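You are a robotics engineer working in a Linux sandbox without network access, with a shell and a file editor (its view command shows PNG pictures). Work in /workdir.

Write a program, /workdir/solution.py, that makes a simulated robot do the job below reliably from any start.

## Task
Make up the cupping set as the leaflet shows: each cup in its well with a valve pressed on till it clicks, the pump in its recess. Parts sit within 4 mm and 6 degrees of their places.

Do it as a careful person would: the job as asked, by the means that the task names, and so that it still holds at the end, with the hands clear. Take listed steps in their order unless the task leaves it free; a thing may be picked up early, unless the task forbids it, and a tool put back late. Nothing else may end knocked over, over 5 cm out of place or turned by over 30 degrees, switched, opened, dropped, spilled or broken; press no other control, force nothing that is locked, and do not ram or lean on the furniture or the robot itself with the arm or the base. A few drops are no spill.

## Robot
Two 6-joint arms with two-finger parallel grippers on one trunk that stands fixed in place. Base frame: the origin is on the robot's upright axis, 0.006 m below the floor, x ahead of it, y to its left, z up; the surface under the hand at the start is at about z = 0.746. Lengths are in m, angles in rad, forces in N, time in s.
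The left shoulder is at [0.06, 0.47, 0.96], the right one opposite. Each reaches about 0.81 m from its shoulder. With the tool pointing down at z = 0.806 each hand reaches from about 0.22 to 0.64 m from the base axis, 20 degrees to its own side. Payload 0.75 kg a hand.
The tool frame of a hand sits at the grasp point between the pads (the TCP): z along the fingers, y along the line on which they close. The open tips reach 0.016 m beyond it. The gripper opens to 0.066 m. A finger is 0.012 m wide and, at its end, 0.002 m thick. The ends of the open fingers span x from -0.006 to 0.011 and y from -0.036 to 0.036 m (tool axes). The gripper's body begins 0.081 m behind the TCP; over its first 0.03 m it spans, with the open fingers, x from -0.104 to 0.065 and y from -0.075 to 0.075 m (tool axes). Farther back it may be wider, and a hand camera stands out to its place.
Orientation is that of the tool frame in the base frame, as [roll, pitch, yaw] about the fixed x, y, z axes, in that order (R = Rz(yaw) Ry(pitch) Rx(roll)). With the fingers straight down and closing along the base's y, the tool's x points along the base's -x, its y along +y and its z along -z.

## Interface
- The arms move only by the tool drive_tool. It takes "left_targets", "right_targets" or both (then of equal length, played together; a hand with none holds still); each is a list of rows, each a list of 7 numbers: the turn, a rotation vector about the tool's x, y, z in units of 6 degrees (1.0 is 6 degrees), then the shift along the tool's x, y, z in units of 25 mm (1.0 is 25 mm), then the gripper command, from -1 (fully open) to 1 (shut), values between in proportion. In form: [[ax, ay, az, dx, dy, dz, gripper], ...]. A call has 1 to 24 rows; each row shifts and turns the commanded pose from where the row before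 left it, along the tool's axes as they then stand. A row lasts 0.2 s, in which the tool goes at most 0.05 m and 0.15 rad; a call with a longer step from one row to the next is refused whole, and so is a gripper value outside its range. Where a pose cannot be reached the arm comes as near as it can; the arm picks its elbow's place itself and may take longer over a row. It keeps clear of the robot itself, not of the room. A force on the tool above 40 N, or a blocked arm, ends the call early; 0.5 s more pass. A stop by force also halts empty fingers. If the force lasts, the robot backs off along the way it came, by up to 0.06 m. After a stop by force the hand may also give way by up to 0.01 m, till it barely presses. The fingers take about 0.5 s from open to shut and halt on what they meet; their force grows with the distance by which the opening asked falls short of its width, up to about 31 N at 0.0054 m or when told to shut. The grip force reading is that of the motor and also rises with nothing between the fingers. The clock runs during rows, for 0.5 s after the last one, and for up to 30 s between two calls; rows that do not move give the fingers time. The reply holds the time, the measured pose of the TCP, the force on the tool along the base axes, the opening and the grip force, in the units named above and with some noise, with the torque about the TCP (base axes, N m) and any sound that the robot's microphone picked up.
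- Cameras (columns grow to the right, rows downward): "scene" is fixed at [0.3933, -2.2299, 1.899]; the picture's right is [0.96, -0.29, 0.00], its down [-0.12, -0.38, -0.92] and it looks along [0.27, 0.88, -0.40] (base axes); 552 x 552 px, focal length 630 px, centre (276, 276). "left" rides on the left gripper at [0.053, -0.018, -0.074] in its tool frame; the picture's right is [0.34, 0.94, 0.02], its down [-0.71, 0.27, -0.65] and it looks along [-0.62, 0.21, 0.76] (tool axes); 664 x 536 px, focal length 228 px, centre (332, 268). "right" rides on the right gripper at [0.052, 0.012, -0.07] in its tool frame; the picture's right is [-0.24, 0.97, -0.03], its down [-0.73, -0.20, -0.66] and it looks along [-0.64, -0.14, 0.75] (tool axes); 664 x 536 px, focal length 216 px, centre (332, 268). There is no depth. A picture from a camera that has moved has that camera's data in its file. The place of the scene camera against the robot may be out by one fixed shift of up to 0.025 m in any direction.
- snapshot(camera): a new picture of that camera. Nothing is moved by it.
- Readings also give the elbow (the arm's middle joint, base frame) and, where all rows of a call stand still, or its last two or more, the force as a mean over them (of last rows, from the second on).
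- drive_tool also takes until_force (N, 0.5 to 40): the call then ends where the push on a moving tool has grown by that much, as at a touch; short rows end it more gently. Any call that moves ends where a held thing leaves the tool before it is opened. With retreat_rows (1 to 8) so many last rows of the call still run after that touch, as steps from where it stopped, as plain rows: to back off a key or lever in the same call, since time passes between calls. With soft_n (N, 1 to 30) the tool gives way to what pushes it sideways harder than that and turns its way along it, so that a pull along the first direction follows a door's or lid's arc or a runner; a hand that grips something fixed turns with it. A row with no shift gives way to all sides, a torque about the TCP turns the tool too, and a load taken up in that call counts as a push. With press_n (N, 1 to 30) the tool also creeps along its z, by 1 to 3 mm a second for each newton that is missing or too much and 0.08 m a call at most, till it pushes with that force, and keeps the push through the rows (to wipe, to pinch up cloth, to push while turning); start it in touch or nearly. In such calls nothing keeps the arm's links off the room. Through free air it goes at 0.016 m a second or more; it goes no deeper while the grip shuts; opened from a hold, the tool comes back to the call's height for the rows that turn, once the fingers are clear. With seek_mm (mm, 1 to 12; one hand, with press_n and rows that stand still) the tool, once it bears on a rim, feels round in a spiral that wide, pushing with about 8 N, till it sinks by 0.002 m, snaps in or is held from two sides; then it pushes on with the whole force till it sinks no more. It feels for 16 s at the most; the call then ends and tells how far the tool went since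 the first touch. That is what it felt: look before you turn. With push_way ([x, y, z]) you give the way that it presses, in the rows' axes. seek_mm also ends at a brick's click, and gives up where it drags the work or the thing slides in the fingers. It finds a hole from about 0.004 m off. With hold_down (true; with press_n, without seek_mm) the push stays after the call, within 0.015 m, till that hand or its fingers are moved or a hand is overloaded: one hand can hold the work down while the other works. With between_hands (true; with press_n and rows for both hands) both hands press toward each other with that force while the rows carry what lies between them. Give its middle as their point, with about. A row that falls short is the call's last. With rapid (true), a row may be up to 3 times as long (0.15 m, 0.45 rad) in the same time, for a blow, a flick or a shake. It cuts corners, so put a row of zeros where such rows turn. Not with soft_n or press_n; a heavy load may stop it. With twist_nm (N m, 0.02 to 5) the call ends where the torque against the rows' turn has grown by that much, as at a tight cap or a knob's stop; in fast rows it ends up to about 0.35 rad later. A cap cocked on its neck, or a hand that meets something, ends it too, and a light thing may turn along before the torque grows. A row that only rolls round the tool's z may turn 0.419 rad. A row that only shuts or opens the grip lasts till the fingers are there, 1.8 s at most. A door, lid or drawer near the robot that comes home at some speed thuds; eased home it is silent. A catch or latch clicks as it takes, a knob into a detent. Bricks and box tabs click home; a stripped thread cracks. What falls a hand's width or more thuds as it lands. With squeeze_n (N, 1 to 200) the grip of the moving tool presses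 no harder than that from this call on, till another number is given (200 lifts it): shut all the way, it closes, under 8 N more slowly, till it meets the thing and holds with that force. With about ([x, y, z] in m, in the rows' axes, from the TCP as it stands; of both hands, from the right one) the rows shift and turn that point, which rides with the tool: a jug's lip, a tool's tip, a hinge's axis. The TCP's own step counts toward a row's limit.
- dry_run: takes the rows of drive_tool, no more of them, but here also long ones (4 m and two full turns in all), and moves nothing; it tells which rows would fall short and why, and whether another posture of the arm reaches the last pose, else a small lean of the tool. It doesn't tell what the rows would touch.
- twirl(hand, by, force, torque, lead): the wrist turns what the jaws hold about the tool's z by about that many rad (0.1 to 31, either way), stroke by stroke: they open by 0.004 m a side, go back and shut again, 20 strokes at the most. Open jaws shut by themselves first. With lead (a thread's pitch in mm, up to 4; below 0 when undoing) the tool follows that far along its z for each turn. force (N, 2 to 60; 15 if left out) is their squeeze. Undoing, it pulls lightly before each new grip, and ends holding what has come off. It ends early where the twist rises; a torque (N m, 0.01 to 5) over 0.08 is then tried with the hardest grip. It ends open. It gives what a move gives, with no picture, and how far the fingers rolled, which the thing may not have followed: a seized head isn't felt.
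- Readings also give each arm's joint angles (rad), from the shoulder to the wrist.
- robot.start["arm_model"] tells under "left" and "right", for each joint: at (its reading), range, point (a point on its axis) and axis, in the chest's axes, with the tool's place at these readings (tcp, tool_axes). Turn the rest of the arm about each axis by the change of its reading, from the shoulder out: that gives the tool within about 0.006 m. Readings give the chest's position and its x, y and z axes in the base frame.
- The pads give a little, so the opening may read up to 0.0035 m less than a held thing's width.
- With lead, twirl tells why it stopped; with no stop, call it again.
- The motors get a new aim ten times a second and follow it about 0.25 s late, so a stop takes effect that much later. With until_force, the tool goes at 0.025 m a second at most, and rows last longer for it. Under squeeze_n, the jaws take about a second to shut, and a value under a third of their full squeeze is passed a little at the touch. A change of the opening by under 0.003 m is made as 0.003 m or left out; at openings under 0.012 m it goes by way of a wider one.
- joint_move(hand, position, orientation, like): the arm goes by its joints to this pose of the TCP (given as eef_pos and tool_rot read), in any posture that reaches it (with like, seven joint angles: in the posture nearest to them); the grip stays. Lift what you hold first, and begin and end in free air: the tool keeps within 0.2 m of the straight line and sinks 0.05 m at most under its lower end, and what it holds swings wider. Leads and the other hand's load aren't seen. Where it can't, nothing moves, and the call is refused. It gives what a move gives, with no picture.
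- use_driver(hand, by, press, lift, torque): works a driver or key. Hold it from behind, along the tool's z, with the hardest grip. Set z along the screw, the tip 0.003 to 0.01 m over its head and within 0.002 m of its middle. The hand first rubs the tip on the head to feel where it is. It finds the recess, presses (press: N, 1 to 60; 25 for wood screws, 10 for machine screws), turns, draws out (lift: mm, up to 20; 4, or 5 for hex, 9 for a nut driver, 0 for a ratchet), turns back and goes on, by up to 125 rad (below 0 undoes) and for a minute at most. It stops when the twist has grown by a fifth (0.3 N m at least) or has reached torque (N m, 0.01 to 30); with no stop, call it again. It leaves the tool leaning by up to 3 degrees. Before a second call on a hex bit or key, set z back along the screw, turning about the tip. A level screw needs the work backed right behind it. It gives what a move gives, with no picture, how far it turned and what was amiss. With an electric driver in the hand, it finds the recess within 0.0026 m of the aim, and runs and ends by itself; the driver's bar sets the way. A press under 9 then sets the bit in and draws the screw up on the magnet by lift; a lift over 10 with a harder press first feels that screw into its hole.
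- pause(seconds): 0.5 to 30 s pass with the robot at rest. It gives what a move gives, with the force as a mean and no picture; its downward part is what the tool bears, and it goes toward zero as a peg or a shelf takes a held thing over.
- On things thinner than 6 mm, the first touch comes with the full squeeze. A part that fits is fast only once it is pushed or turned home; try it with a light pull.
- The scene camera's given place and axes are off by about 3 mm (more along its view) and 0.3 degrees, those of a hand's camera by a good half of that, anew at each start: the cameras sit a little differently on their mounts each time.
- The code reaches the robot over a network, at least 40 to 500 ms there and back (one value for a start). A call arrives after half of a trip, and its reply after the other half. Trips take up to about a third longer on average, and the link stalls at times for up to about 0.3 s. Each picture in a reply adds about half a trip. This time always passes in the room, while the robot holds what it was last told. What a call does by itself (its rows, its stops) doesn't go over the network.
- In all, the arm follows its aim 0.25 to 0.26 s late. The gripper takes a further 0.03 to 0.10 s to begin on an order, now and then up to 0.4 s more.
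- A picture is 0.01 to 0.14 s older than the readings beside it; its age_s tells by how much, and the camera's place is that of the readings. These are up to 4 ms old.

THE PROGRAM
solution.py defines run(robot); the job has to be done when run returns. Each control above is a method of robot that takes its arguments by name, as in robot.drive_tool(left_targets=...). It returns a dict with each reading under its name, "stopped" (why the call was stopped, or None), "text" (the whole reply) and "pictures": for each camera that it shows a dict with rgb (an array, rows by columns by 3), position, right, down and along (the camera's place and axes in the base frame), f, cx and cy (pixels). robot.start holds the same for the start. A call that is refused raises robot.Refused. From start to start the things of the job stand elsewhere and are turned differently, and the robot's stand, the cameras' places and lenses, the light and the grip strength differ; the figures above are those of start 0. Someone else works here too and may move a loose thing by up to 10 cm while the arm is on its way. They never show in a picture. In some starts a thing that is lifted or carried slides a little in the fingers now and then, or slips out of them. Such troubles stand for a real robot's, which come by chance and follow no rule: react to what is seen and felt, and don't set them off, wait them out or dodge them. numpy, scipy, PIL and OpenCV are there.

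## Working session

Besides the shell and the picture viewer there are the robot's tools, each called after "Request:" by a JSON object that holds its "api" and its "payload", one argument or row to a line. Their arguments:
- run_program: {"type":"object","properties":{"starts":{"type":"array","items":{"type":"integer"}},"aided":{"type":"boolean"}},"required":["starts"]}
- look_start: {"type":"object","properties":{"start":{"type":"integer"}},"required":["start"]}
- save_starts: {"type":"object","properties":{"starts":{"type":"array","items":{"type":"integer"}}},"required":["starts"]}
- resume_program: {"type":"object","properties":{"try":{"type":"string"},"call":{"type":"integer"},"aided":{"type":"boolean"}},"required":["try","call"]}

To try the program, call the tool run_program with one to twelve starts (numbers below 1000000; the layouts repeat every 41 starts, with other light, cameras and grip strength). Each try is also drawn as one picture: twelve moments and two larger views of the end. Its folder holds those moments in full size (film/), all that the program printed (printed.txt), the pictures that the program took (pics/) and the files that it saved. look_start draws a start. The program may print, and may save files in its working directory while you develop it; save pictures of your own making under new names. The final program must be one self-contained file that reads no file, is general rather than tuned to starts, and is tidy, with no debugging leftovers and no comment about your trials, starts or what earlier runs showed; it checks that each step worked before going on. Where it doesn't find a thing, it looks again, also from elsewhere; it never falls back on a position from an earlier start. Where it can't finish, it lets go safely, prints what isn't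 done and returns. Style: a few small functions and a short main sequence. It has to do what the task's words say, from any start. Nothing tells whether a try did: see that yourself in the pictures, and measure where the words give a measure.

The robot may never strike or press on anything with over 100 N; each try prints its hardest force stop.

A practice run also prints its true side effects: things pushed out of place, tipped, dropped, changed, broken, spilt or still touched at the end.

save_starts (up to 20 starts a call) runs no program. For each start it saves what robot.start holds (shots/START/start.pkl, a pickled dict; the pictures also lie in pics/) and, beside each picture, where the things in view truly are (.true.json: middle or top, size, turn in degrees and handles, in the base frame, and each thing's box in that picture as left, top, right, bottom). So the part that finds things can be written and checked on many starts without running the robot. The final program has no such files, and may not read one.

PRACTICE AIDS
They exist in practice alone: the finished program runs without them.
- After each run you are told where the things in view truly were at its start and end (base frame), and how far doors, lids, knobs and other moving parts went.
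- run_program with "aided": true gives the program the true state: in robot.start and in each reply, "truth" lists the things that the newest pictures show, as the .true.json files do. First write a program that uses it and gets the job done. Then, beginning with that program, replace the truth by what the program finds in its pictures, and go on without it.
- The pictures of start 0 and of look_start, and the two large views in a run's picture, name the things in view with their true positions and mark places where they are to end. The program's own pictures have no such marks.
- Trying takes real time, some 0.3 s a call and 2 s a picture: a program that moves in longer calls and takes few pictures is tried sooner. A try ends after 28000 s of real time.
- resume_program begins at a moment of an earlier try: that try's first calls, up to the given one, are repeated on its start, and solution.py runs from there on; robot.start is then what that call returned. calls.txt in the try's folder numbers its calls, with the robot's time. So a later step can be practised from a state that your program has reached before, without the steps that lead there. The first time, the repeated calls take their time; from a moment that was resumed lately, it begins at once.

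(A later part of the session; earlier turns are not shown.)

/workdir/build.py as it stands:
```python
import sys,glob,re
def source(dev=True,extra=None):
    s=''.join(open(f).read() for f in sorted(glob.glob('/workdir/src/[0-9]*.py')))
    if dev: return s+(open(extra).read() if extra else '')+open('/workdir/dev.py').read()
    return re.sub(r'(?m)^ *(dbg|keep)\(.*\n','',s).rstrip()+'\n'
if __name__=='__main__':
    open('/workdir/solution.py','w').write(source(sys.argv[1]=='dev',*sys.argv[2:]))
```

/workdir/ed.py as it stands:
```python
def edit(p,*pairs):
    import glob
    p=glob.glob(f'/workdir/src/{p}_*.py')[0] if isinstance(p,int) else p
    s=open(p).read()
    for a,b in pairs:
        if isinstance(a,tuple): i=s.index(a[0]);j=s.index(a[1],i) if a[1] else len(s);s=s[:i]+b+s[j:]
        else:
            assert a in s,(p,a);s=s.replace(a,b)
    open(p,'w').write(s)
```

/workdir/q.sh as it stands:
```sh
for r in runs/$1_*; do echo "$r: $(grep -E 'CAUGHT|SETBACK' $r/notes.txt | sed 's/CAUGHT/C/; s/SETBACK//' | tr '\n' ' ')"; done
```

```bash
cd /workdir && cat src/40_parts.py src/50_bench.py src/60_plan.py
```

```text
# ---------------------------------------------------------------- the parts

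CELL = 0.002
MAP = grid(np.arange(400) * CELL + 0.1, np.arange(900) * CELL - 0.9, [0]).reshape(400, 900, 3)


class Piece:
    """A convex piece of a part: a profile of (radius, height) in mm, swept around the part's z axis."""

    def __init__(self, tint, profile, samples, section=circle(32)):
        profile = np.array(profile) / 1000
        self.tint, self.samples, self.ends = tint, samples, profile[[0, -1], 1]
        self.points = np.vstack([np.c_[radius * section, np.full(len(section), z)] for radius, z in profile])
        self.faces = ConvexHull(np.vstack([profile, profile * [-1, 1]])).equations

    def gaps(self, points):
        radial = np.stack([length(points[..., :2]), points[..., 2]], -1)
        return (radial @ self.faces[:, :2].T + self.faces[:, 2]).max(-1)

    def silhouette(self, view, pose):
        """Points spread along its outline, their outward normals in the picture, and the outline's corners."""
        points = carry(pose, self.points)
        pixels = view.project(points).astype(np.float32)
        hull = cv2.convexHull(pixels, returnPoints=False)[:, 0]
        hull = np.r_[hull, hull[0]]
        sides = np.diff(pixels[hull], axis=0)
        run_up = np.r_[0, np.cumsum(length(sides))]
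        at = (np.arange(self.samples) + 0.5) / self.samples * run_up[-1]
        spread = np.array([np.interp(at, run_up, column) for column in points[hull].T]).T
        return spread, unit(sides[np.searchsorted(run_up, at) - 1, ::-1]) * [1, -1], pixels[hull]


class Kind:
    """A kind of part: its pieces, the tool poses that grip it, and the turns about its axis that leave it alike."""

    def __init__(self, name, pieces, radius, heights, bite, squeeze, rolls=(0,), symmetry=36):
        self.name, self.pieces, self.squeeze = name, pieces, squeeze
        self.skin = np.vstack([piece.points[::4] for piece in pieces])
        self.radius, self.middle, self.height = radius / 1000, pieces[0].ends.mean(), self.skin[:, 2].max()
        self.pinch = FINGERTIP - bite / 1000 * UP
        self.spins = turn('z', np.arange(symmetry) * 2 * np.pi / symmetry)
        lean, roll, height = grid(np.radians(np.arange(-161, 162, 7)), np.radians(rolls), heights).T
        self.grips = turn('z', roll) @ shift(z=height / 1000) @ turn('y', np.pi - lean) @ shift(*-self.pinch)
        self.widths = np.full(len(lean), 2 * self.radius)
        in_the_way = self.gaps(carry(self.grips, HAND_BODY)).min(1) < 0.004
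        self.drawbacks = np.where(in_the_way, np.inf, abs(height - np.mean(heights)) / 30)
        self.seating_drawbacks = np.cos(lean) ** 2 if symmetry == 2 else 0.5 * (lean - 0.4) ** 2

    def add_grip(self, height, attitude, bite, width, drawback=1.5):
        """Add a makeshift grip (sizes in mm), only good for moving a part to where its sides can be got at."""
        self.grips = np.r_[self.grips, [shift(z=height / 1000) @ attitude @ shift(*bite / 1000 * UP - FINGERTIP)]]
        self.widths, self.drawbacks = np.r_[self.widths, width / 1000], np.r_[self.drawbacks, drawback]
        self.seating_drawbacks = np.r_[self.seating_drawbacks, np.inf]

    def gaps(self, points):
        return np.min([piece.gaps(points) for piece in self.pieces], 0)

    def outline(self, view, pose):
        """The pieces' outlines, without the stretches that other pieces hide."""
        eye = carry(inverse(pose), view.pose[:3, 3])[2]
        shapes = [(piece, abs(np.clip(eye, *piece.ends) - eye), *piece.silhouette(view, pose)) for piece in self.pieces]
        outline = []
        for piece, behind, points, normals, _ in shapes:
            pixels, shown = view.project(points).tolist(), points[:, 2] > view.lowest
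            for other, other_behind, _, _, corners in shapes:
                if other is not piece and (other_behind < behind or other.tint == piece.tint):
                    shown &= [cv2.pointPolygonTest(corners, pixel, True) < -0.5 for pixel in pixels]
            outline.append((points[shown], normals[shown], piece.tint))
        return outline


def cup_kind(name, rim):
    wall, arc = rim - 2, np.linspace(0, np.pi / 2, 6)
    dome = np.c_[8 + (wall - 8) * np.cos(arc), 37 + 16 * np.sin(arc)]
    pieces = [Piece('clear', [(wall, 0), *dome], 60), Piece('clear', [(rim, 0.3), (rim, 3)], 40),
              Piece('white', [(8, 51.5), (8, 54.6)], 16), Piece('white', [(4.5, 54.6), (4.5, 63), (3.9, 63.8)], 24)]
    cup = Kind(f'{name} cup', pieces, rim, heights=[30], bite=10, squeeze=14)
    for lean in np.radians(np.arange(-45, 46, 15)):
        cup.add_grip(60.5, turn('y', np.pi - lean), 3, 9)    # by its stem
    for lean in np.radians(np.r_[-165:-59:15, 60:166:15]):
        cup.add_grip(16, turn('y', np.pi - lean), 4, 2 * rim)    # near its rim, with the tips
    return cup


def valve_kind():
    pieces = [Piece('red', [(8.4, 0.3), (8.4, 14.4), (6.6, 17)], 40),
              Piece('yellow', [(3.5, 20.2), (3.5, 22.2), (2.8, 22.8)], 24)]
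    valve = Kind('valve', pieces, 8.5, heights=[10], bite=5, squeeze=31)
    for side, skew in itertools.product((-90, 90), (-18, 0, 18)):
        valve.add_grip(11.3, turn('x', np.radians(side + skew)), 1 if skew else 5, 23)    # by both ends
    for heading, lean in np.radians(grid([-150, -120, -60, -30, 30, 60, 120, 150], [-20, 20])):
        valve.add_grip(9, turn('x', np.pi / 2) @ turn('z', heading) @ turn('y', lean), 5, 23, 2)    # by two corners
    for lean in np.radians(np.r_[-150:-29:15, 30:151:15]):
        valve.add_grip(9, turn('y', np.pi - lean), 1.5, 17)    # with the very tips
    return valve


def pump_kind():
    bar = np.sign(circle(32)) * abs(circle(32)) ** 0.2 * [0.49, 1]
    pieces = [Piece('teal', [(14.8, z) for z in range(30, 147, 29)], 70), Piece('dark', [(11, 2), (11, 30)], 24),
              Piece('white', [(27.8, 169.3), (27.8, 186.8)], 40, bar)]
    return Kind('pump', pieces, 15, heights=[80, 100, 120], bite=5, squeeze=25, rolls=(-20, -10, 0, 10, 20), symmetry=2)


CUPS = [cup_kind(*sized) for sized in (('broad', 28), ('large', 25), ('medium', 22), ('small', 19), ('slim', 16))]
VALVE, PUMP = valve_kind(), pump_kind()


def fit(kind, pose, views, slack, spread=(0.03, 0.01, 0.3, 0.3)):
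    """Refine a part's pose by the edges within some slack of its outlines.

    The spread tells how far the pose may be off sideways, in height, in tilt and in spin.
    """
    pivot, change = pose @ shift(z=kind.middle), np.zeros(6)
    scales = np.array([view.scale(pivot[:3, 3]) for view in views])

    def moved(six):
        return shift(*six[:3]) @ pivot @ nudge(six * [0, 0, 0, 1, 1, 1]) @ inverse(pivot)

    for share in (1, 0.6, 0.3, 0.1, 0):
        reaches = np.round(1.5 + (0.0006 + share * slack) * scales)
        found = [(view, view.edges(kind.outline(view, moved(change) @ pose), reach))
                 for view, reach in zip(views, reaches)]
        back = inverse(moved(change))

        def misfit(six):
            step = moved(six) @ back
            return np.concatenate([view.misfit(edges, step) for view, edges in found])

        change = robust_fit(misfit, change, np.repeat(spread, [2, 1, 2, 1]) / 3, reaches.mean() / 3, 1)
    return moved(change) @ pose


def match(kind, pose, views):
    """How well the views show a part at a pose: about 0 for not at all, up to 1."""
    contrasts = np.concatenate([view.contrasts(kind.outline(view, pose)) for view in views])
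    return contrasts.sum() / max(len(contrasts), 25 * len(views))


def best_fit(kind, guesses, views, slack, *spread):
    """The (match, pose) of the best fit from some guesses. With much slack, the pump is also slid along its length."""
    options = []
    for guess, slide in itertools.product(guesses, np.arange(-3, 4) * 0.012 if kind is PUMP and slack > 0.005 else [0]):
        pose = fit(kind, guess @ shift(z=slide), views, slack, *spread)
        options.append((match(kind, pose, views) - abs(slide), pose))
    return max(options, key=first)


def likely_spots(kind, views, level):
    """The places where two or more views agree on a kind's tint, the plainest first. Near views count most."""
    points = MAP + (level + (0.032 if kind in CUPS else kind.radius - 0.003)) * UP
    size, total, weights, count = np.sqrt(kind.radius * kind.middle) / CELL, 0, 1, 0
    off_trunk = trunk_gaps(points) > -0.01
    for view in views:
        pixels, to_eye = view.project(points), view.pose[:3, 3] - points
        shown = view.shows(pixels) & (unit(to_eye)[..., 2] > 0.4) & off_trunk
        tint, weight = view.tint(pixels, kind.pieces[0].tint), shown * (0.3 / length(to_eye)) ** 2
        rich = shown * np.tanh(np.maximum(tint - np.percentile(tint[shown], 70), 0) / (80 if kind in CUPS else 150))
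        total += weight * (cv2.GaussianBlur(rich, (0, 0), 0.5 * size) - cv2.GaussianBlur(rich, (0, 0), 2 * size))
        weights, count = weights + weight, count + shown
    strength = cv2.GaussianBlur(total / weights * (count > 1), (0, 0), 0.3 * size)
    peaks = (strength == ndimage.maximum_filter(strength, int(1.5 * size))) & (strength > 0.04)
    return points[peaks][np.argsort(-strength[peaks])]


def resting_poses(kind, spot, count, tilts=(90,)):
    """Ways for a part to rest on a spot: standing, if it can, and tipped over in so many directions."""
    heading, tilt = np.radians(grid(np.arange(count) * 360 / count, tilts)).T
    lying = shift(*spot + kind.radius * UP) @ turn('z', heading) @ turn('y', tilt) @ shift(z=-kind.middle)
    return list(lying) if kind is PUMP else [shift(*spot), *lying]


def identify(kinds, spot, views):
    """For each of some kinds, the (match, pose, kind) that best explains what rests on a spot."""
    def trial(kind, guesses, slack):
        return *best_fit(kind, guesses, views, slack), kind

    views = [view for view in views if view.shows(view.project(spot[None] + 0.01 * UP))]
    views = sorted(views, key=lambda view: length(view.pose[:3, 3] - spot))[:3]
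    if len(views) < 2:
        return []
    found = [trial(kind, [shift(*spot)], 0.01) for kind in kinds if kind in CUPS]
    if found and max(found, key=first)[0] > 0.7:
        return found
    for kind in kinds[::2]:
        guesses = resting_poses(kind, spot, 24 if kind is PUMP else 10, (45, 90, 135) if kind in CUPS else (90,))
        found.append(trial(kind, guesses, min(0.003 + 0.12 * kind.height, 0.018)))
    return [trial(kind, [max(found, key=first)[1]], 0.005) for kind in kinds]


class Seat:
    """Where a part belongs, in the holder's frame, and how deep it slides in to get there."""

    def __init__(self, kind, pose, depth, under=None):
        self.kind, self.pose, self.depth, self.under = kind, pose, depth, under
        self.name = f'the valve on the {under.kind.name}' if under else f'the {kind.name}'


COLLAR = 0.0546
CUP_SEATS = [Seat(cup, shift(*well[:2], -DEPTH), DEPTH) for cup, well in zip(CUPS, WELLS)]
VALVE_SEATS = [Seat(VALVE, seat.pose @ shift(z=COLLAR), 0.0095, seat) for seat in CUP_SEATS]
PUMP_SEAT = Seat(PUMP, shift(-0.095, -0.044, 0.002) @ turn('y', np.pi / 2), 0.008)
SEATS = CUP_SEATS + VALVE_SEATS + [PUMP_SEAT]


class Part:
    """A part with its pose (None while it is in a hand or not found) and, once it is in place, its seat."""

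    def __init__(self, kind):
        self.kind, self.pose, self.seat, self.last_seen = kind, None, None, None
        self.failures, self.moves = 0, 0

    def middle(self):
        return carry(self.pose, self.kind.middle * UP)

    def gaps(self, points):
        gaps = length(points - self.middle()) - 0.7 * self.kind.height
        near = gaps < 0.03
        gaps[near] = self.kind.gaps(carry(inverse(self.pose), points[near]))
        return gaps


# ---------------------------------------------------------------- the bench

BOARD = 0.009
LEAFLET = np.array([[-0.32, 0.17, -0.1], [0.4, 0.55, 0.25]])    # the room it stands in somewhere, in the holder's frame
GAZE = 0.25    # the angle from the fingers' direction at which a hand's camera sees best


def read_map(layer, points):
    return ndimage.map_coordinates(layer, np.moveaxis(points[..., :2] - MAP[0, 0, :2], -1, 0) / CELL, order=1)


def depth_in(region):
    """For each cell of a map, how far it lies inside a region."""
    return cv2.distanceTransform(np.uint8(region), cv2.DIST_L2, cv2.DIST_MASK_PRECISE).clip(0, 1000) * CELL


class Bench:
    """The two arms and what they have seen of the table and the things on it."""

    def __init__(self, robot):
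        self.sounds = []
        self.arms = [Arm(robot, side, self.sounds) for side in ('left', 'right')]
        self.holder, self.parts = None, [Part(kind) for kind in CUPS + [VALVE] * 5 + [PUMP]]
        self.seen, self.bare = np.zeros((2,) + MAP.shape[:2])
        # Maps of the distance to a board or the table's edge, to that edge alone, and to the leaflet.
        self.room, self.inland, self.to_leaflet = np.zeros((3,) + MAP.shape[:2])
        self.green = {}

    def other(self, arm):
        return self.arms[arm is self.arms[0]]

    def nearest(self, point):
        return min(self.arms, key=lambda arm: length(arm.base[:3, 3] - point))

    def reach(self, point):
        return length(self.nearest(point).base[:3, 3] - point)

    def table(self):
        return self.holder[2, 3] - HOLDER[2]

    def learn_green(self, views):
        """Note the hue that the table has, beside the holder, in one camera's views; then chart them."""
        border, outward = BORDER
        beside = carry(self.holder, (border + 0.035 * outward)[abs(outward[:, 1]) > 0.5])
        hues = [view.hue(view.project(beside))[view.shows(view.project(beside))] for view in views]
        self.green[views[0].arm] = np.median(np.vstack(hues), 0)
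        for view in views:
            self.chart(view)

    def chart(self, view):
        """Note where a view shows the table top.

        What covers it counts as a board if it is larger than a valve, and as the leaflet if it may be that.
        """
        points = MAP + (self.table() + BOARD) * UP
        pixels = view.project(points)
        steepness = unit(view.pose[:3, 3] - points)[..., 2]
        weight = view.shows(pixels) * (steepness > 0.55) * (steepness / length(view.pose[:3, 3] - points)) ** 4
        self.seen += weight
        self.bare += weight * (length(view.hue(pixels) - self.green[view.arm]) < 0.055)
        steps = np.arange(-13, 14) * CELL
        tile = (abs(grid(steps, steps) @ self.holder[:2, :2]).max(1) < 0.018).reshape(27, 27).astype(np.uint8)
        covered = cv2.morphologyEx(np.uint8(self.bare <= 0.3 * self.seen), cv2.MORPH_CLOSE, np.ones((3, 3)))
        free = cv2.morphologyEx(covered, cv2.MORPH_OPEN, tile) == 0
        self.room, self.inland = depth_in(free), depth_in(ndimage.binary_fill_holes(free))
        suspect = ~free & (box_gap(carry(inverse(self.holder), points), *LEAFLET) < 0.02)
        self.to_leaflet = depth_in(depth_in(suspect) < 0.05) - 0.05

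    def part_in(self, seat):
        return next((part for part in self.parts if part.seat is seat), None)

    def settle(self):
        """Give the seated parts the poses of their seats; a valve has none while its cup is astray."""
        for part in self.parts:
            if part.seat:
                part.pose = self.holder @ part.seat.pose if self.part_in(part.seat.under or part.seat) else None

    def part_gaps(self, points, ignore=None):
        """How far each point is from the nearest part or the leaflet."""
        leaflet = np.maximum(box_gap(carry(inverse(self.holder), points), *LEAFLET), read_map(self.to_leaflet, points))
        parts = [part for part in self.parts if part.pose is not None and part is not ignore]
        return np.min([leaflet] + [part.gaps(points) for part in parts], 0)

    def gaps(self, points, ignore=None):
        """How far each point is from the robot's trunk, the table and whatever is on it."""
        local, height = carry(inverse(self.holder), points), points[..., 2] - self.table()
        to_holder = box_gap(local, -HOLDER, HOLDER * [1, 1, 0])
        near = to_holder < 0.005
        in_a_hollow = np.minimum(inside_hollows(local[near]), local[near][:, 2] + DEPTH)
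        to_holder[near] = np.maximum(to_holder[near], in_a_hollow)
        to_board = np.maximum(read_map(self.room, points) - CELL, height - BOARD)
        return np.min([trunk_gaps(points), height, to_board, to_holder, self.part_gaps(points, ignore)], 0)

    def clearance(self, arm, q):
        """For each row of joint angles, the gap left between the hand with its load and everything else."""
        points, other = arm.body(q), self.other(arm)
        to_other, _ = KDTree(other.body(other.joints())).query(points, distance_upper_bound=0.06)
        return np.minimum(self.gaps(points), to_other - 0.03).min(-1)

    def route(self, arm, goal, margin):
        """The postures along a short, clear way to joint angles. A load is kept low, so that it cannot fall far."""
        def blocked(a, b):
            steps = np.linspace(stops[a], stops[b], int(abs(stops[a] - stops[b]).max() / 0.04) + 2)
            from_ends = length(arm.forward(steps)[:, None, :3, 3] - tips[0, :2, 0])
            needed = (room[:2] - 0.002 + 0.2 * np.maximum(0, from_ends - 0.03)).min(1)
            return (self.clearance(arm, steps) < np.minimum(margin, needed)).any()

        stops = np.vstack([arm.joints(), goal, arm.detours(arm.joints(), goal)])
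        room = self.clearance(arm, stops)
        stops = stops[(room > margin / 2) | (np.arange(len(stops)) < 2)]
        tips = arm.forward(np.linspace(stops[:, None], stops, 4))[..., :3, 3]
        ways = length(np.diff(tips, axis=0)).sum(0) + 0.05 * abs(stops[:, None] - stops).max(-1) + 0.02
        costs = ways * (np.mean((tips[..., 2] - self.table()) ** 3, 0) if arm.part else 1)
        while True:
            _, onward = dijkstra(costs, indices=1, return_predecessors=True)
            way = [0]
            while way[-1] not in (1, -9999):
                way.append(onward[way[-1]])
            if way[-1] != 1:
                return []
            barred = next((leg for leg in zip(way, way[1:]) if blocked(*leg)), None)
            if not barred:
                return list(stops[way[1:]])
            costs[barred] = costs[barred[::-1]] = np.inf

    def travel(self, arm, goal):
        route = self.route(arm, goal, 0.025) or self.route(arm, goal, 0.008)
        dbg('route', arm.side, bool(arm.part), [round((arm.forward(q)[2, 3] - self.table()) * 1000) for q in [arm.joints()] + route])
        if not route:
            raise Setback(f'no free way for the {arm.side} arm')
        stride = 0.018 if arm.part else 0.035
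        for q in route:
            try:
                arm.move(q, stride)
            except Stall:    # as may happen where the wrist passes through straight
                arm.jump(arm.reading())
                arm.move(q, stride)

    def park(self, arm):
        if abs(arm.joints() - PARKED).max() > 0.15:
            self.travel(arm, PARKED)

    def view(self, arm, target, distance, around=0., height=1., roll=0.):
        """Look at a point from as nearly as the arm can: this far around from its own side, this high (rad)."""
        toward = target - arm.base[:3, 3]
        options = grid(np.linspace(-1.5, 1.5, 13), np.linspace(0.3, 1.5, 7), np.linspace(-2.1, 2.1, 7),
                       [1, 1.25, 1.6, 2.1, 3])
        poses = (shift(*target) @ turn('z', np.arctan2(toward[1], toward[0]) + options[:, 0])
                 @ turn('y', np.pi / 2 + options[:, 1]) @ turn('z', options[:, 2]) @ shift(z=-distance * options[:, 3])
                 @ turn('y', GAZE) @ shift(*-arm.mount[:3, 3]))
        q, cost = arm.postures(poses)
        cost = 0.2 * cost + (options - [around, height, roll, 0.7]) ** 2 @ [0.6, 1, 0.1, 0.4]
        order = np.argsort(cost)[:np.isfinite(cost).sum()]
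        for at in range(0, len(order), 20):
            batch = q[order[at:at + 20]]
            clear = batch[self.clearance(arm, batch) > 0.022]
            if len(clear):
                self.travel(arm, clear[0])
                view = arm.look()
                if arm in self.green:
                    self.chart(view)
                return view
        raise Setback(f'the {arm.side} arm finds no place to look from')


# ---------------------------------------------------------------- planning

PLAY = 0.008    # how much wider than a part the fingers open
Plan = collections.namedtuple('Plan', 'cost part arm width pick place seat')


def squared(arm, kind, pose):
    """A part's pose; a round part is spun so that its y axis is level and, if it stands, across the arm's reach."""
    z = pose[:3, 2]
    y = unit(np.cross(z, (pose - arm.base)[:3, 3] * [1, 1, 0] if abs(z[2]) > 0.7 else -UP))
    return pose if kind is PUMP else frame(pose[:3, 3], np.c_[np.cross(y, z), y, z])


def let_go_pose(bench, seat):
    """Where a part is let go; the pump a little high, as the fingers do not fit into its recess."""
    return shift(z=0.005 * (seat is PUMP_SEAT)) @ bench.holder @ seat.pose


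def tool_costs(bench, arm, part, tools, width, rough=False):
    """How awkward and cramped each of some tool poses is around a part.

    A rough cost heeds only the table and the trunk. After failures with the part, tighter poses will do.
    """
    costs, downward = np.full(tools.shape[:-2], np.inf), (tools[..., 2, 2] < -0.25) & (abs(tools[..., 2, 1]) < 0.6)
    costs[downward] = arm.postures(tools[downward])[1] + 3 * tools[downward][:, 2, 1] ** 2
    costs[costs > 4] = np.inf
    hand = hand_points(width + PLAY)
    hand = hand[ConvexHull(hand).vertices] if rough else hand
    points = carry(tools[np.isfinite(costs)], hand)
    gaps = np.minimum(points[..., 2] - bench.table(), trunk_gaps(points)) if rough else bench.gaps(points, part)
    ease = ((gaps + 0.0007 * min(part.failures, 5)) / (0.003 + 0.12 * (FINGERTIP[2] - hand[:, 2]))).min(-1)
    costs[np.isfinite(costs)] += np.where(ease > 0.1, 2 * np.maximum(0, 1 - ease) ** 2, np.inf)
    return costs


def grip_costs(bench, part, pose, rough=False):
    """For each arm, the cost of each grip on a part at a pose, and the tool's best pose for it."""
    kind, table = part.kind, {}
    onto_table = shift(z=max(0, bench.table() + 0.001 - carry(pose, kind.skin)[:, 2].min()))
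    for arm in bench.arms:
        tools = squared(arm, kind, pose) @ kind.spins @ kind.grips[:, None]
        costs = np.zeros(tools.shape[:2])
        for width in np.unique(kind.widths):
            alike = kind.widths == width
            costs[alike] = tool_costs(bench, arm, part, onto_table @ tools[alike], width, rough)
        best = range(len(costs)), costs.argmin(1)
        table[arm] = costs[best] + kind.drawbacks / 2, tools[best]
    return table


def best_leg(part, starts, stops, seat=None):
    """The cheapest way for one grip to take a part from one pose to another, given the grip costs at both.

    After a failure with the part, other grips get their turn.
    """
    kind, legs = part.kind, []
    for arm in starts:
        (pick_costs, picks), (place_costs, places) = starts[arm], stops[arm]
        makeshift_way = (kind.drawbacks > 1) * length((picks - places)[:, :3, 3])
        extra = kind.seating_drawbacks if seat else 0.5 + 0.5 * part.moves ** 2 + 2 * makeshift_way
        costs = pick_costs + place_costs + extra
        grip = (costs + 0.4 * part.failures * chance.random(len(costs))).argmin()
        legs.append(Plan(costs[grip], part, arm, kind.widths[grip], picks[grip], places[grip], seat))
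    return min(legs, key=first)


def spare_poses(bench, part):
    """Poses in which a part can be put down on the bare table, within easy reach of both arms or of one."""
    kind, spots = part.kind, MAP[::17, ::17][bench.room[::17, ::17] > 0.04] + (bench.table() + 0.001) * UP
    spots = spots[bench.part_gaps(spots + 0.02 * UP, part) > 0.05]
    reaches = np.array([length(spots - arm.base[:3, 3]) for arm in bench.arms])
    for_both, for_one = reaches.max(0), abs(reaches - 0.5) + 0.5 * length(spots - bench.holder[:3, 3])
    spots = spots[np.union1d(np.argsort(for_both)[:16], np.argsort(for_one)[:, :4])]
    poses = np.array([pose for spot in spots for pose in resting_poses(kind, spot, 12)]).reshape(-1, 4, 4)
    skins = carry(poses, kind.skin) + 0.004 * UP
    return poses[(bench.gaps(skins, part).min(1) > 0.002) & (bench.part_gaps(skins, part).min(1) > 0.03)]


def plan_move(bench, parts, seat, direct=True):
    """The best move of one of some parts: straight to a seat, or to a spot from where another grip gets it there."""
    def by_way_of(pose, rough):
        stops = grip_costs(bench, part, pose, rough)
        leg = best_leg(part, picks[part], stops)
        risk = 15 * max(0, 0.09 - read_map(bench.inland, pose[None, :3, 3])[0])
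        return leg._replace(cost=leg.cost + risk + min(best_leg(part, stops, ends, seat).cost, 9))

    def lowest(table):
        return min(costs.min() for costs, _ in table.values())

    picks = {part: grip_costs(bench, part, part.pose) for part in parts}
    ends = grip_costs(bench, parts[0], let_go_pose(bench, seat))
    plans = [best_leg(part, picks[part], ends, seat) for part in parts]
    plans = [plan if direct else plan._replace(cost=np.inf) for plan in plans]
    for part in sorted(parts, key=lambda part: lowest(picks[part])):
        if min(plans, key=first).cost > lowest(picks[part]) + lowest(ends) + 1.2:
            poses = sorted(spare_poses(bench, part), key=lambda pose: by_way_of(pose, True).cost)
            plans += [by_way_of(pose, False) for pose in poses[:4] + poses[4:40:6]]
    return min(plans, key=first)
```

```bash
cd /workdir && cat > e_.py <<'E'
from ed import edit
edit(80,
('''np.zeros(3)    # how far a valve''','''np.zeros(2)    # how far a valve'''),
('''drift[:2] = (drift[:2] + np.clip''','''drift = (drift + np.clip'''))
E
python3 e_.py && python3 build.py dev && rm -rf src029 && cp -r src src029 && python3 -c "import solution" && python3 -c "print([(s,s%41) for s in (216,219,220,223,224,236,237,238,239,240,241,268,271)])"
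```

```text
[(216, 11), (219, 14), (220, 15), (223, 18), (224, 19), (236, 31), (237, 32), (238, 33), (239, 34), (240, 35), (241, 36), (268, 22), (271, 25)]
```

Request:
{"api": "run_program", "payload": {
  "starts": [216,219,220,223,224,236,268,271],
  "aided": true
}}

```text
start 216: the program ran to its end; ended at 1281 s after 637 calls; force stops 0; side effects: none; picture: runs/029_start216/film.png
truly, at the start (base frame, m): cupping holder middle [0.461, 0.048, 0.76], turned -89.0 degrees; broad vacuum cup middle [0.464, 0.296, 0.79], turned -43.0 degrees; large vacuum cup middle [0.378, 0.356, 0.79], turned -86.0 degrees; medium vacuum cup middle [0.456, 0.391, 0.79], turned 5.0 degrees; small vacuum cup middle [0.36, 0.468, 0.79], turned -79.0 degrees; slim vacuum cup middle [0.372, 0.419, 0.79], turned -113.0 degrees; hand pump middle [0.519, -0.252, 0.773], turned -105.0 degrees; red valve middle [0.407, -0.183, 0.769], turned 95.0 degrees; red valve middle [0.468, -0.291, 0.766], turned -6.0 degrees; red valve middle [0.403, -0.389, 0.766], turned -139.0 degrees; red valve middle [0.423, -0.31, 0.766], turned -138.0 degrees; red valve middle [0.463, -0.414, 0.757], turned 28.0 degrees; valve board middle [0.463, -0.274, 0.753], turned -85.0 degrees; vacuum cup board middle [0.423, 0.358, 0.753], turned -86.0 degrees
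truly, at the end (base frame, m): cupping holder middle [0.461, 0.048, 0.76], turned -89.0 degrees; broad vacuum cup middle [0.498, 0.163, 0.789], turned -54.0 degrees; large vacuum cup middle [0.501, 0.094, 0.789], turned -105.0 degrees; medium vacuum cup middle [0.501, 0.031, 0.789], turned -24.0 degrees; small vacuum cup middle [0.503, -0.028, 0.789], turned 32.0 degrees; slim vacuum cup middle [0.504, -0.079, 0.789], turned 177.0 degrees; hand pump middle [0.418, 0.044, 0.772], turned -89.0 degrees; red valve middle [0.503, -0.028, 0.823], turned 100.0 degrees; red valve middle [0.504, -0.079, 0.823], turned -123.0 degrees; red valve middle [0.498, 0.163, 0.823], turned 130.0 degrees; red valve middle [0.501, 0.094, 0.823], turned 131.0 degrees; red valve middle [0.501, 0.031, 0.823], turned 51.0 degrees; vacuum cup board middle [0.423, 0.358, 0.753], turned -86.0 degrees; valve board middle [0.463, -0.274, 0.753], turned -85.0 degrees
Setback: the medium cup is not where it was expected.
The set is made up.
cpu 151 calls 638

start 219: the program ran to its end; ended at 1347 s after 588 calls; force stops 0; side effects: none; picture: runs/029_start219/film.png
truly, at the start (base frame, m): cupping holder middle [0.455, 0.12, 0.744], turned -81.0 degrees; broad vacuum cup middle [0.413, 0.453, 0.774], turned -65.0 degrees; large vacuum cup middle [0.324, 0.426, 0.774], turned -85.0 degrees; medium vacuum cup middle [0.362, 0.51, 0.774], turned 26.0 degrees; small vacuum cup middle [0.427, 0.37, 0.774], turned 159.0 degrees; slim vacuum cup middle [0.298, 0.498, 0.774], turned 14.0 degrees; hand pump middle [0.488, -0.196, 0.757], turned 104.0 degrees; red valve middle [0.464, -0.071, 0.742], turned 19.0 degrees; red valve middle [0.357, -0.307, 0.742],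 turned 65.0 degrees; red valve middle [0.4, -0.24, 0.751], turned 97.0 degrees; red valve middle [0.49, -0.401, 0.742], turned -83.0 degrees; red valve middle [0.426, -0.287, 0.751], turned -124.0 degrees; valve board middle [0.453, -0.205, 0.738], turned -83.0 degrees; vacuum cup board middle [0.369, 0.428, 0.738], turned -85.0 degrees
truly, at the end (base frame, m): cupping holder middle [0.455, 0.12, 0.744], turned -81.0 degrees; broad vacuum cup middle [0.476, 0.239, 0.773], turned -91.0 degrees; large vacuum cup middle [0.487, 0.172, 0.773], turned -111.0 degrees; medium vacuum cup middle [0.497, 0.109, 0.773], turned -17.0 degrees; small vacuum cup middle [0.507, 0.051, 0.773], turned 162.0 degrees; slim vacuum cup middle [0.514, 0.001, 0.773], turned 110.0 degrees; hand pump middle [0.412, 0.113, 0.756], turned -81.0 degrees; red valve middle [0.476, 0.239, 0.808], turned 160.0 degrees; red valve middle [0.507, 0.051, 0.808], turned -4.0 degrees; red valve middle [0.514, 0.001, 0.808], turned -160.0 degrees; red valve middle [0.497, 0.109, 0.808], turned 61.0 degrees; red valve middle [0.487, 0.172, 0.808], turned 96.0 degrees; vacuum cup board middle [0.369, 0.428, 0.738], turned -85.0 degrees; valve board middle [0.453, -0.205, 0.738], turned -84.0 degrees
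The set is made up.
cpu 144 calls 589

start 220: the program ran to its end; ended at 1347 s after 668 calls; force stops 0; side effects: none; picture: runs/029_start220/film.png
truly, at the start (base frame, m): cupping holder middle [0.413, 0.117, 0.748], turned -76.0 degrees; broad vacuum cup middle [0.393, 0.389, 0.778], turned 114.0 degrees; large vacuum cup middle [0.264, 0.389, 0.778], turned -72.0 degrees; medium vacuum cup middle [0.308, 0.489, 0.778], turned -166.0 degrees; small vacuum cup middle [0.29, 0.309, 0.778], turned -72.0 degrees; slim vacuum cup middle [0.269, 0.45, 0.778], turned 16.0 degrees; hand pump middle [0.471, -0.206, 0.761], turned 103.0 degrees; red valve middle [0.395, -0.258, 0.755], turned 16.0 degrees; red valve middle [0.408, -0.168, 0.757], turned 97.0 degrees; red valve middle [0.407, -0.304, 0.755], turned -103.0 degrees; red valve middle [0.436, -0.261, 0.755], turned -157.0 degrees; valve board middle [0.461, -0.21, 0.742], turned -83.0 degrees; vacuum cup board middle [0.307, 0.401, 0.742], turned -72.0 degrees; cupping set leaflet middle [0.738, 0.206, 0.87], turned -81.0 degrees
truly, at the end (base frame, m): cupping holder middle [0.413, 0.117, 0.748], turned -76.0 degrees; broad vacuum cup middle [0.426, 0.238, 0.777], turned 96.0 degrees; large vacuum cup middle [0.442, 0.17, 0.777], turned -88.0 degrees; medium vacuum cup middle [0.458, 0.108, 0.777], turned 153.0 degrees; small vacuum cup middle [0.469, 0.053, 0.777], turned -84.0 degrees; slim vacuum cup middle [0.483, 0.004, 0.777], turned 113.0 degrees; hand pump middle [0.372, 0.105, 0.76], turned -76.0 degrees; red valve middle [0.469, 0.053, 0.811], turned -113.0 degrees; red valve middle [0.483, 0.004, 0.811], turned 73.0 degrees; red valve middle [0.426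, 0.238, 0.811], turned 133.0 degrees; red valve middle [0.458, 0.108, 0.811], turned 89.0 degrees; red valve middle [0.442, 0.17, 0.811], turned 132.0 degrees; vacuum cup board middle [0.307, 0.401, 0.742], turned -72.0 degrees; valve board middle [0.461, -0.209, 0.742], turned -84.0 degrees
Setback: the medium cup slipped out of the fingers.
Setback: the pump slipped out of the fingers.
The set is made up.
cpu 140 calls 669

start 223: the program ran to its end; ended at 1227 s after 547 calls; force stops 0; side effects: none; picture: runs/029_start223/film.png
truly, at the start (base frame, m): cupping holder middle [0.448, 0.02, 0.759], turned -86.0 degrees; broad vacuum cup middle [0.345, 0.38, 0.79], turned 176.0 degrees; large vacuum cup middle [0.424, 0.303, 0.79], turned 74.0 degrees; medium vacuum cup middle [0.399, 0.434, 0.79], turned 56.0 degrees; small vacuum cup middle [0.359, 0.256, 0.79], turned -83.0 degrees; slim vacuum cup middle [0.438, 0.385, 0.79], turned 86.0 degrees; hand pump middle [0.484, -0.299, 0.772], turned 84.0 degrees; red valve middle [0.42, -0.201, 0.768], turned 94.0 degrees; red valve middle [0.423, -0.249, 0.768], turned 94.0 degrees; red valve middle [0.386, -0.413, 0.757], turned -176.0 degrees; red valve middle [0.432, -0.307, 0.766], turned 79.0 degrees; valve board middle [0.474, -0.294, 0.753], turned -86.0 degrees; vacuum cup board middle [0.394, 0.343, 0.753], turned -83.0 degrees
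truly, at the end (base frame, m): cupping holder middle [0.445, 0.019, 0.759], turned -86.0 degrees; broad vacuum cup middle [0.477, 0.137, 0.789], turned 160.0 degrees; large vacuum cup middle [0.482, 0.068, 0.789], turned 56.0 degrees; medium vacuum cup middle [0.487, 0.005, 0.789], turned -126.0 degrees; small vacuum cup middle [0.491, -0.054, 0.789], turned 98.0 degrees; slim vacuum cup middle [0.495, -0.104, 0.789], turned 19.0 degrees; hand pump middle [0.402, 0.016, 0.771], turned -86.0 degrees; red valve middle [0.482, 0.068, 0.823], turned -111.0 degrees; red valve middle [0.491, -0.054, 0.823], turned 106.0 degrees; red valve middle [0.495, -0.104, 0.823], turned 120.0 degrees; red valve middle [0.487, 0.005, 0.823], turned -121.0 degrees; red valve middle [0.477, 0.137, 0.823], turned 159.0 degrees; vacuum cup board middle [0.394, 0.343, 0.753], turned -83.0 degrees; valve board middle [0.475, -0.294, 0.753], turned -86.0 degrees
The set is made up.
cpu 150 calls 548

start 224: the program ran to its end; ended at 1203 s after 570 calls; force stops 0; side effects: none; picture: runs/029_start224/film.png
truly, at the start (base frame, m): cupping holder middle [0.422, 0.01, 0.746], turned -93.0 degrees; broad vacuum cup middle [0.478, 0.327, 0.776], turned 83.0 degrees; large vacuum cup middle [0.411, 0.347, 0.776], turned 178.0 degrees; medium vacuum cup middle [0.462, 0.435, 0.776], turned -88.0 degrees; small vacuum cup middle [0.492, 0.258, 0.776], turned -79.0 degrees; slim vacuum cup middle [0.381, 0.413, 0.776], turned 154.0 degrees; hand pump middle [0.401, -0.304, 0.759], turned 79.0 degrees; red valve middle [0.332, -0.213, 0.755], turned 88.0 degrees; red valve middle [0.42, -0.173, 0.743], turned 62.0 degrees; red valve middle [0.344, -0.336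, 0.752], turned 6.0 degrees; red valve middle [0.388, -0.476, 0.743], turned 68.0 degrees; red valve middle [0.3, -0.365, 0.752], turned -136.0 degrees; valve board middle [0.377, -0.311, 0.739], turned -92.0 degrees; vacuum cup board middle [0.436, 0.34, 0.739], turned -97.0 degrees; cupping set leaflet middle [0.772, -0.119, 0.867], turned -106.0 degrees
truly, at the end (base frame, m): cupping holder middle [0.42, 0.009, 0.746], turned -93.0 degrees; broad vacuum cup middle [0.467, 0.121, 0.775], turned 65.0 degrees; large vacuum cup middle [0.463, 0.053, 0.775], turned 141.0 degrees; medium vacuum cup middle [0.459, -0.012, 0.775], turned -132.0 degrees; small vacuum cup middle [0.457, -0.069, 0.775], turned -2.0 degrees; slim vacuum cup middle [0.455, -0.119, 0.775], turned 86.0 degrees; hand pump middle [0.376, 0.011, 0.758], turned -94.0 degrees; red valve middle [0.459, -0.012, 0.809], turned 134.0 degrees; red valve middle [0.455, -0.119, 0.809], turned -87.0 degrees; red valve middle [0.463, 0.053, 0.809], turned -140.0 degrees; red valve middle [0.457, -0.069, 0.809], turned -22.0 degrees; red valve middle [0.467, 0.121, 0.809], turned 127.0 degrees; valve board middle [0.378, -0.311, 0.739], turned -92.0 degrees; vacuum cup board middle [0.436, 0.34, 0.739], turned -97.0 degrees
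The set is made up.
cpu 132 calls 571

start 236: the program ran to its end; ended at 1433 s after 572 calls; force stops 0; side effects: none; picture: runs/029_start236/film.png
truly, at the start (base frame, m): cupping holder middle [0.456, 0.021, 0.751], turned -84.0 degrees; broad vacuum cup middle [0.427, 0.319, 0.781], turned -124.0 degrees; large vacuum cup middle [0.351, 0.341, 0.781], turned -81.0 degrees; medium vacuum cup middle [0.426, 0.441, 0.781], turned -136.0 degrees; small vacuum cup middle [0.433, 0.237, 0.781], turned 21.0 degrees; slim vacuum cup middle [0.318, 0.394, 0.781], turned -155.0 degrees; hand pump middle [0.518, -0.347, 0.764], turned -162.0 degrees; red valve middle [0.413, -0.204, 0.76], turned 96.0 degrees; red valve middle [0.411, -0.348, 0.757], turned 87.0 degrees; red valve middle [0.473, -0.188, 0.757], turned -134.0 degrees; red valve middle [0.477, -0.409, 0.757], turned 96.0 degrees; red valve middle [0.426, -0.31, 0.757], turned -92.0 degrees; vacuum cup board middle [0.396, 0.347, 0.744], turned -81.0 degrees; valve board middle [0.471, -0.294, 0.744], turned -84.0 degrees; cupping set leaflet middle [0.711, 0.068, 0.872], turned -86.0 degrees
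truly, at the end (base frame, m): cupping holder middle [0.456, 0.021, 0.751], turned -84.0 degrees; broad vacuum cup middle [0.484, 0.141, 0.78], turned -140.0 degrees; large vacuum cup middle [0.492, 0.073, 0.78], turned -98.0 degrees; medium vacuum cup middle [0.496, 0.006, 0.78], turned -40.0 degrees; small vacuum cup middle [0.503, -0.049, 0.78], turned -165.0 degrees; slim vacuum cup middle [0.51, -0.099, 0.78], turned 142.0 degrees; hand pump middle [0.412, 0.016, 0.763], turned -84.0 degrees; red valve middle [0.496, 0.006, 0.814], turned -42.0 degrees; red valve middle [0.484, 0.141, 0.814], turned -173.0 degrees; red valve middle [0.492, 0.073, 0.814], turned -153.0 degrees; red valve middle [0.51, -0.099, 0.814], turned -126.0 degrees; red valve middle [0.503, -0.049, 0.814], turned -150.0 degrees; vacuum cup board middle [0.396, 0.346, 0.744], turned -81.0 degrees; valve board middle [0.471, -0.293, 0.744], turned -83.0 degrees
The set is made up.
cpu 152 calls 573

start 268: the program ran to its end; ended at 1171 s after 565 calls; force stops 0; side effects: none; picture: runs/029_start268/film.png
truly, at the start (base frame, m): cupping holder middle [0.388, -0.009, 0.743], turned -94.0 degrees; broad vacuum cup middle [0.445, 0.278, 0.773], turned -12.0 degrees; large vacuum cup middle [0.335, 0.303, 0.773], turned -93.0 degrees; medium vacuum cup middle [0.457, 0.382, 0.773], turned -32.0 degrees; small vacuum cup middle [0.331, 0.219, 0.773], turned -93.0 degrees; slim vacuum cup middle [0.319, 0.392, 0.773], turned -148.0 degrees; hand pump middle [0.399, -0.307, 0.756], turned -93.0 degrees; red valve middle [0.35, -0.436, 0.749], turned 88.0 degrees; red valve middle [0.288, -0.303, 0.752], turned 90.0 degrees; red valve middle [0.274, -0.337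, 0.752], turned -45.0 degrees; red valve middle [0.275, -0.396, 0.749], turned 30.0 degrees; red valve middle [0.312, -0.42, 0.749], turned -115.0 degrees; valve board middle [0.336, -0.351, 0.736], turned -90.0 degrees; cupping set leaflet middle [0.641, -0.081, 0.864], turned -93.0 degrees; vacuum cup board middle [0.38, 0.299, 0.736], turned -93.0 degrees
truly, at the end (base frame, m): cupping holder middle [0.388, -0.009, 0.743], turned -94.0 degrees; broad vacuum cup middle [0.437, 0.102, 0.772], turned -29.0 degrees; large vacuum cup middle [0.432, 0.032, 0.772], turned -112.0 degrees; medium vacuum cup middle [0.428, -0.031, 0.772], turned -74.0 degrees; small vacuum cup middle [0.422, -0.087, 0.772], turned 28.0 degrees; slim vacuum cup middle [0.42, -0.138, 0.772], turned 111.0 degrees; hand pump middle [0.344, -0.007, 0.755], turned -94.0 degrees; red valve middle [0.422, -0.087, 0.806], turned -128.0 degrees; red valve middle [0.428, -0.031, 0.806], turned 154.0 degrees; red valve middle [0.432, 0.032, 0.806], turned 137.0 degrees; red valve middle [0.437, 0.102, 0.806], turned 126.0 degrees; red valve middle [0.42, -0.138, 0.806], turned 179.0 degrees; valve board middle [0.336, -0.351, 0.736], turned -90.0 degrees; vacuum cup board middle [0.38, 0.299, 0.736], turned -93.0 degrees
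The set is made up.
cpu 164 calls 566

start 271: the program ran to its end; ended at 1688 s after 657 calls; force stops 0; side effects: none; picture: runs/029_start271/film.png
truly, at the start (base frame, m): cupping holder middle [0.545, -0.088, 0.753], turned -102.0 degrees; broad vacuum cup middle [0.656, 0.19, 0.783], turned 68.0 degrees; large vacuum cup middle [0.553, 0.239, 0.783], turned -106.0 degrees; medium vacuum cup middle [0.629, 0.285, 0.783], turned 62.0 degrees; small vacuum cup middle [0.529, 0.158, 0.783], turned -106.0 degrees; slim vacuum cup middle [0.572, 0.327, 0.783], turned 59.0 degrees; hand pump middle [0.508, -0.507, 0.766], turned -130.0 degrees; red valve middle [0.526, -0.35, 0.759], turned -84.0 degrees; red valve middle [0.545, -0.313, 0.759], turned -45.0 degrees; red valve middle [0.433, -0.374, 0.762], turned 73.0 degrees; red valve middle [0.412, -0.464, 0.759], turned -64.0 degrees; red valve middle [0.41, -0.505, 0.75], turned -99.0 degrees; valve board middle [0.479, -0.388, 0.746], turned -107.0 degrees; vacuum cup board middle [0.595, 0.224, 0.746], turned -106.0 degrees
truly, at the end (base frame, m): cupping holder middle [0.545, -0.088, 0.753], turned -102.0 degrees; broad vacuum cup middle [0.609, 0.016, 0.782], turned 14.0 degrees; large vacuum cup middle [0.595, -0.051, 0.782], turned -136.0 degrees; medium vacuum cup middle [0.581, -0.115, 0.782], turned 18.0 degrees; small vacuum cup middle [0.57, -0.169, 0.782], turned -144.0 degrees; slim vacuum cup middle [0.558, -0.219, 0.782], turned -1.0 degrees; hand pump middle [0.501, -0.08, 0.765], turned -102.0 degrees; red valve middle [0.581, -0.115, 0.816], turned -168.0 degrees; red valve middle [0.595, -0.051, 0.816], turned -166.0 degrees; red valve middle [0.609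, 0.016, 0.816], turned 100.0 degrees; red valve middle [0.57, -0.169, 0.816], turned -155.0 degrees; valve board middle [0.479, -0.387, 0.746], turned -107.0 degrees
Setback: the medium cup is not where it was expected.
The set is made up.
cpu 171 calls 658
```

```bash
cd /workdir && bash q.sh 029 | cut -c1-220
```

```text
runs/029_start216: [76] C [100]  the medium cup is not where it was expected [303] C [309] C [490] C 
runs/029_start219: [373] C [442] C 
runs/029_start220: [130]  the medium cup slipped out of the fingers [270] C [278] C [334] C [343] C [418] C [425] C [616]  the pump slipped out of the fingers 
runs/029_start223: [115] C [121] C [251] C [528] C 
runs/029_start224: [68] C [237] C [246] C [331] C 
runs/029_start236: [269] C 
runs/029_start268: [152] C 
runs/029_start271: [137]  the medium cup is not where it was expected [639] C 
```

View /workdir/runs/029_start271/film.png

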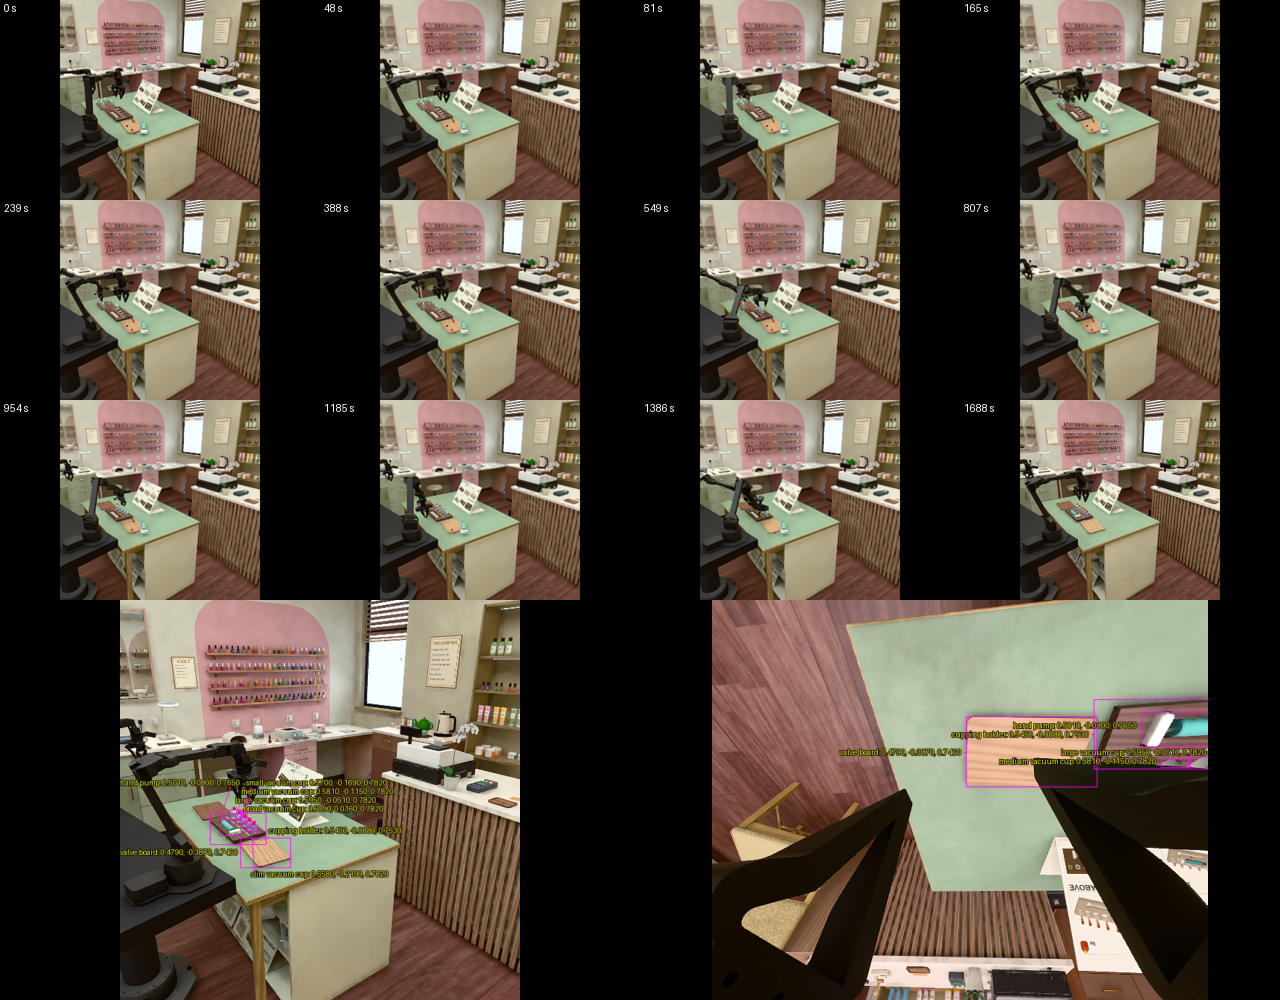

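```bash
cd /workdir && ls runs/029_start271/pics | tail -6; ls runs/029_start271; cat dev.py | head -70
```

```text
712_left.json
712_left.png
715_left.json
715_left.png
718_right.json
718_right.png
calls.txt
film
film.png
log.pkl
notes.txt
pics
printed.txt
solution.py

# ================= DEV
import pickle, time, traceback, sys
np.set_printoptions(precision=1, suppress=True, linewidth=220)
LOG = []
TRUTH = {}
class Recorder:
    def __init__(self, robot):
        self._robot = robot; self.Refused = robot.Refused
        self.start = {k: v for k, v in robot.start.items() if k != 'truth'}
        LOG.append(('start', {}, robot.start))
    def __getattr__(self, name):
        def call(**kw):
            try:
                r = getattr(self._robot, name)(**kw)
            except self.Refused as e:
                LOG.append((name, kw, 'refused ' + str(e))); raise
            LOG.append((name, kw, dict(r, pictures={k: dict(p, rgb=None) for k, p in (r.get('pictures') or {}).items()})))
            return {k: v for k, v in r.items() if k != 'truth'}
        return call
NOTES = []
def dbg(*a):
    if a[0] == 'SETBACK' and sum('SETBACK' in n for n in NOTES) > 14: raise RuntimeError('too many setbacks')
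    NOTES.append(f'[{len(LOG)-1}] ' + ' '.join(' '.join(map(str, a)).replace('np.float64', '').replace('array', '').split()))
    if globals().get('LOUD'): print(NOTES[-1])
KEPT = []
def keep(tag, kind, pose, views):
    T = [t for e in LOG[-2:] if isinstance(e[2], dict) for t in e[2].get('truth') or [] if kind.name.split()[0] in t['name'].split()[:2] and 'board' not in t['name']]
    if T and NOTES:
        c = carry(pose, kind.height / 2 * UP); t = min(T, key=lambda t: length(c - t['centre']))
        NOTES[-1] += f" | true {((c - t['centre']) * 1000).round().astype(int).tolist()} T{t['tilt']}"
    if globals().get('KEEP'): KEPT.append((len(LOG) - 1, tag, kind, pose, [(v, v.pose) for v in views]))
def sounds(arm):
    return {k: v for k, v in arm.reply.items() if v and not k.startswith(('left_', 'right_', 'chest', 'time', 'text', 'pictures'))}
_run = run
def run(robot):
    t = time.process_time()
    try:
        _run(Recorder(robot))
    except Exception:
        print(traceback.format_exc()[-(60 if 'too many' in traceback.format_exc()[-40:] else 1500):])
    finally:
        print('cpu', round(time.process_time() - t), 'calls', len(LOG))
        if not getattr(robot, '__dict__', {}).get('replay'):
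            out = []
            for name, kw, r in LOG:
                if isinstance(r, dict) and r.get('pictures'):
                    r = dict(r, pictures={k: dict(p, rgb=None) for k, p in r['pictures'].items()})
                out.append((name, kw, r))
            open('notes.txt', 'w').write('\n'.join(NOTES) + '\n')
            pickle.dump(out, open('log.pkl', 'wb'))
def restore(bench, S):
    bench.holder, bench.seen, bench.bare = S['holder'], S['seen'], S['bare']
    bench.green = dict(zip(bench.arms, S['green']))
    for arm, d, held in zip(bench.arms, S['arms'], S['held']):
        vars(arm).update(d); arm.part = None if held is None else bench.parts[held]
    for part, d, seat in zip(bench.parts, S['parts'], S['seats']):
        vars(part).update(d); part.seat = None if seat is None else SEATS[seat]
```

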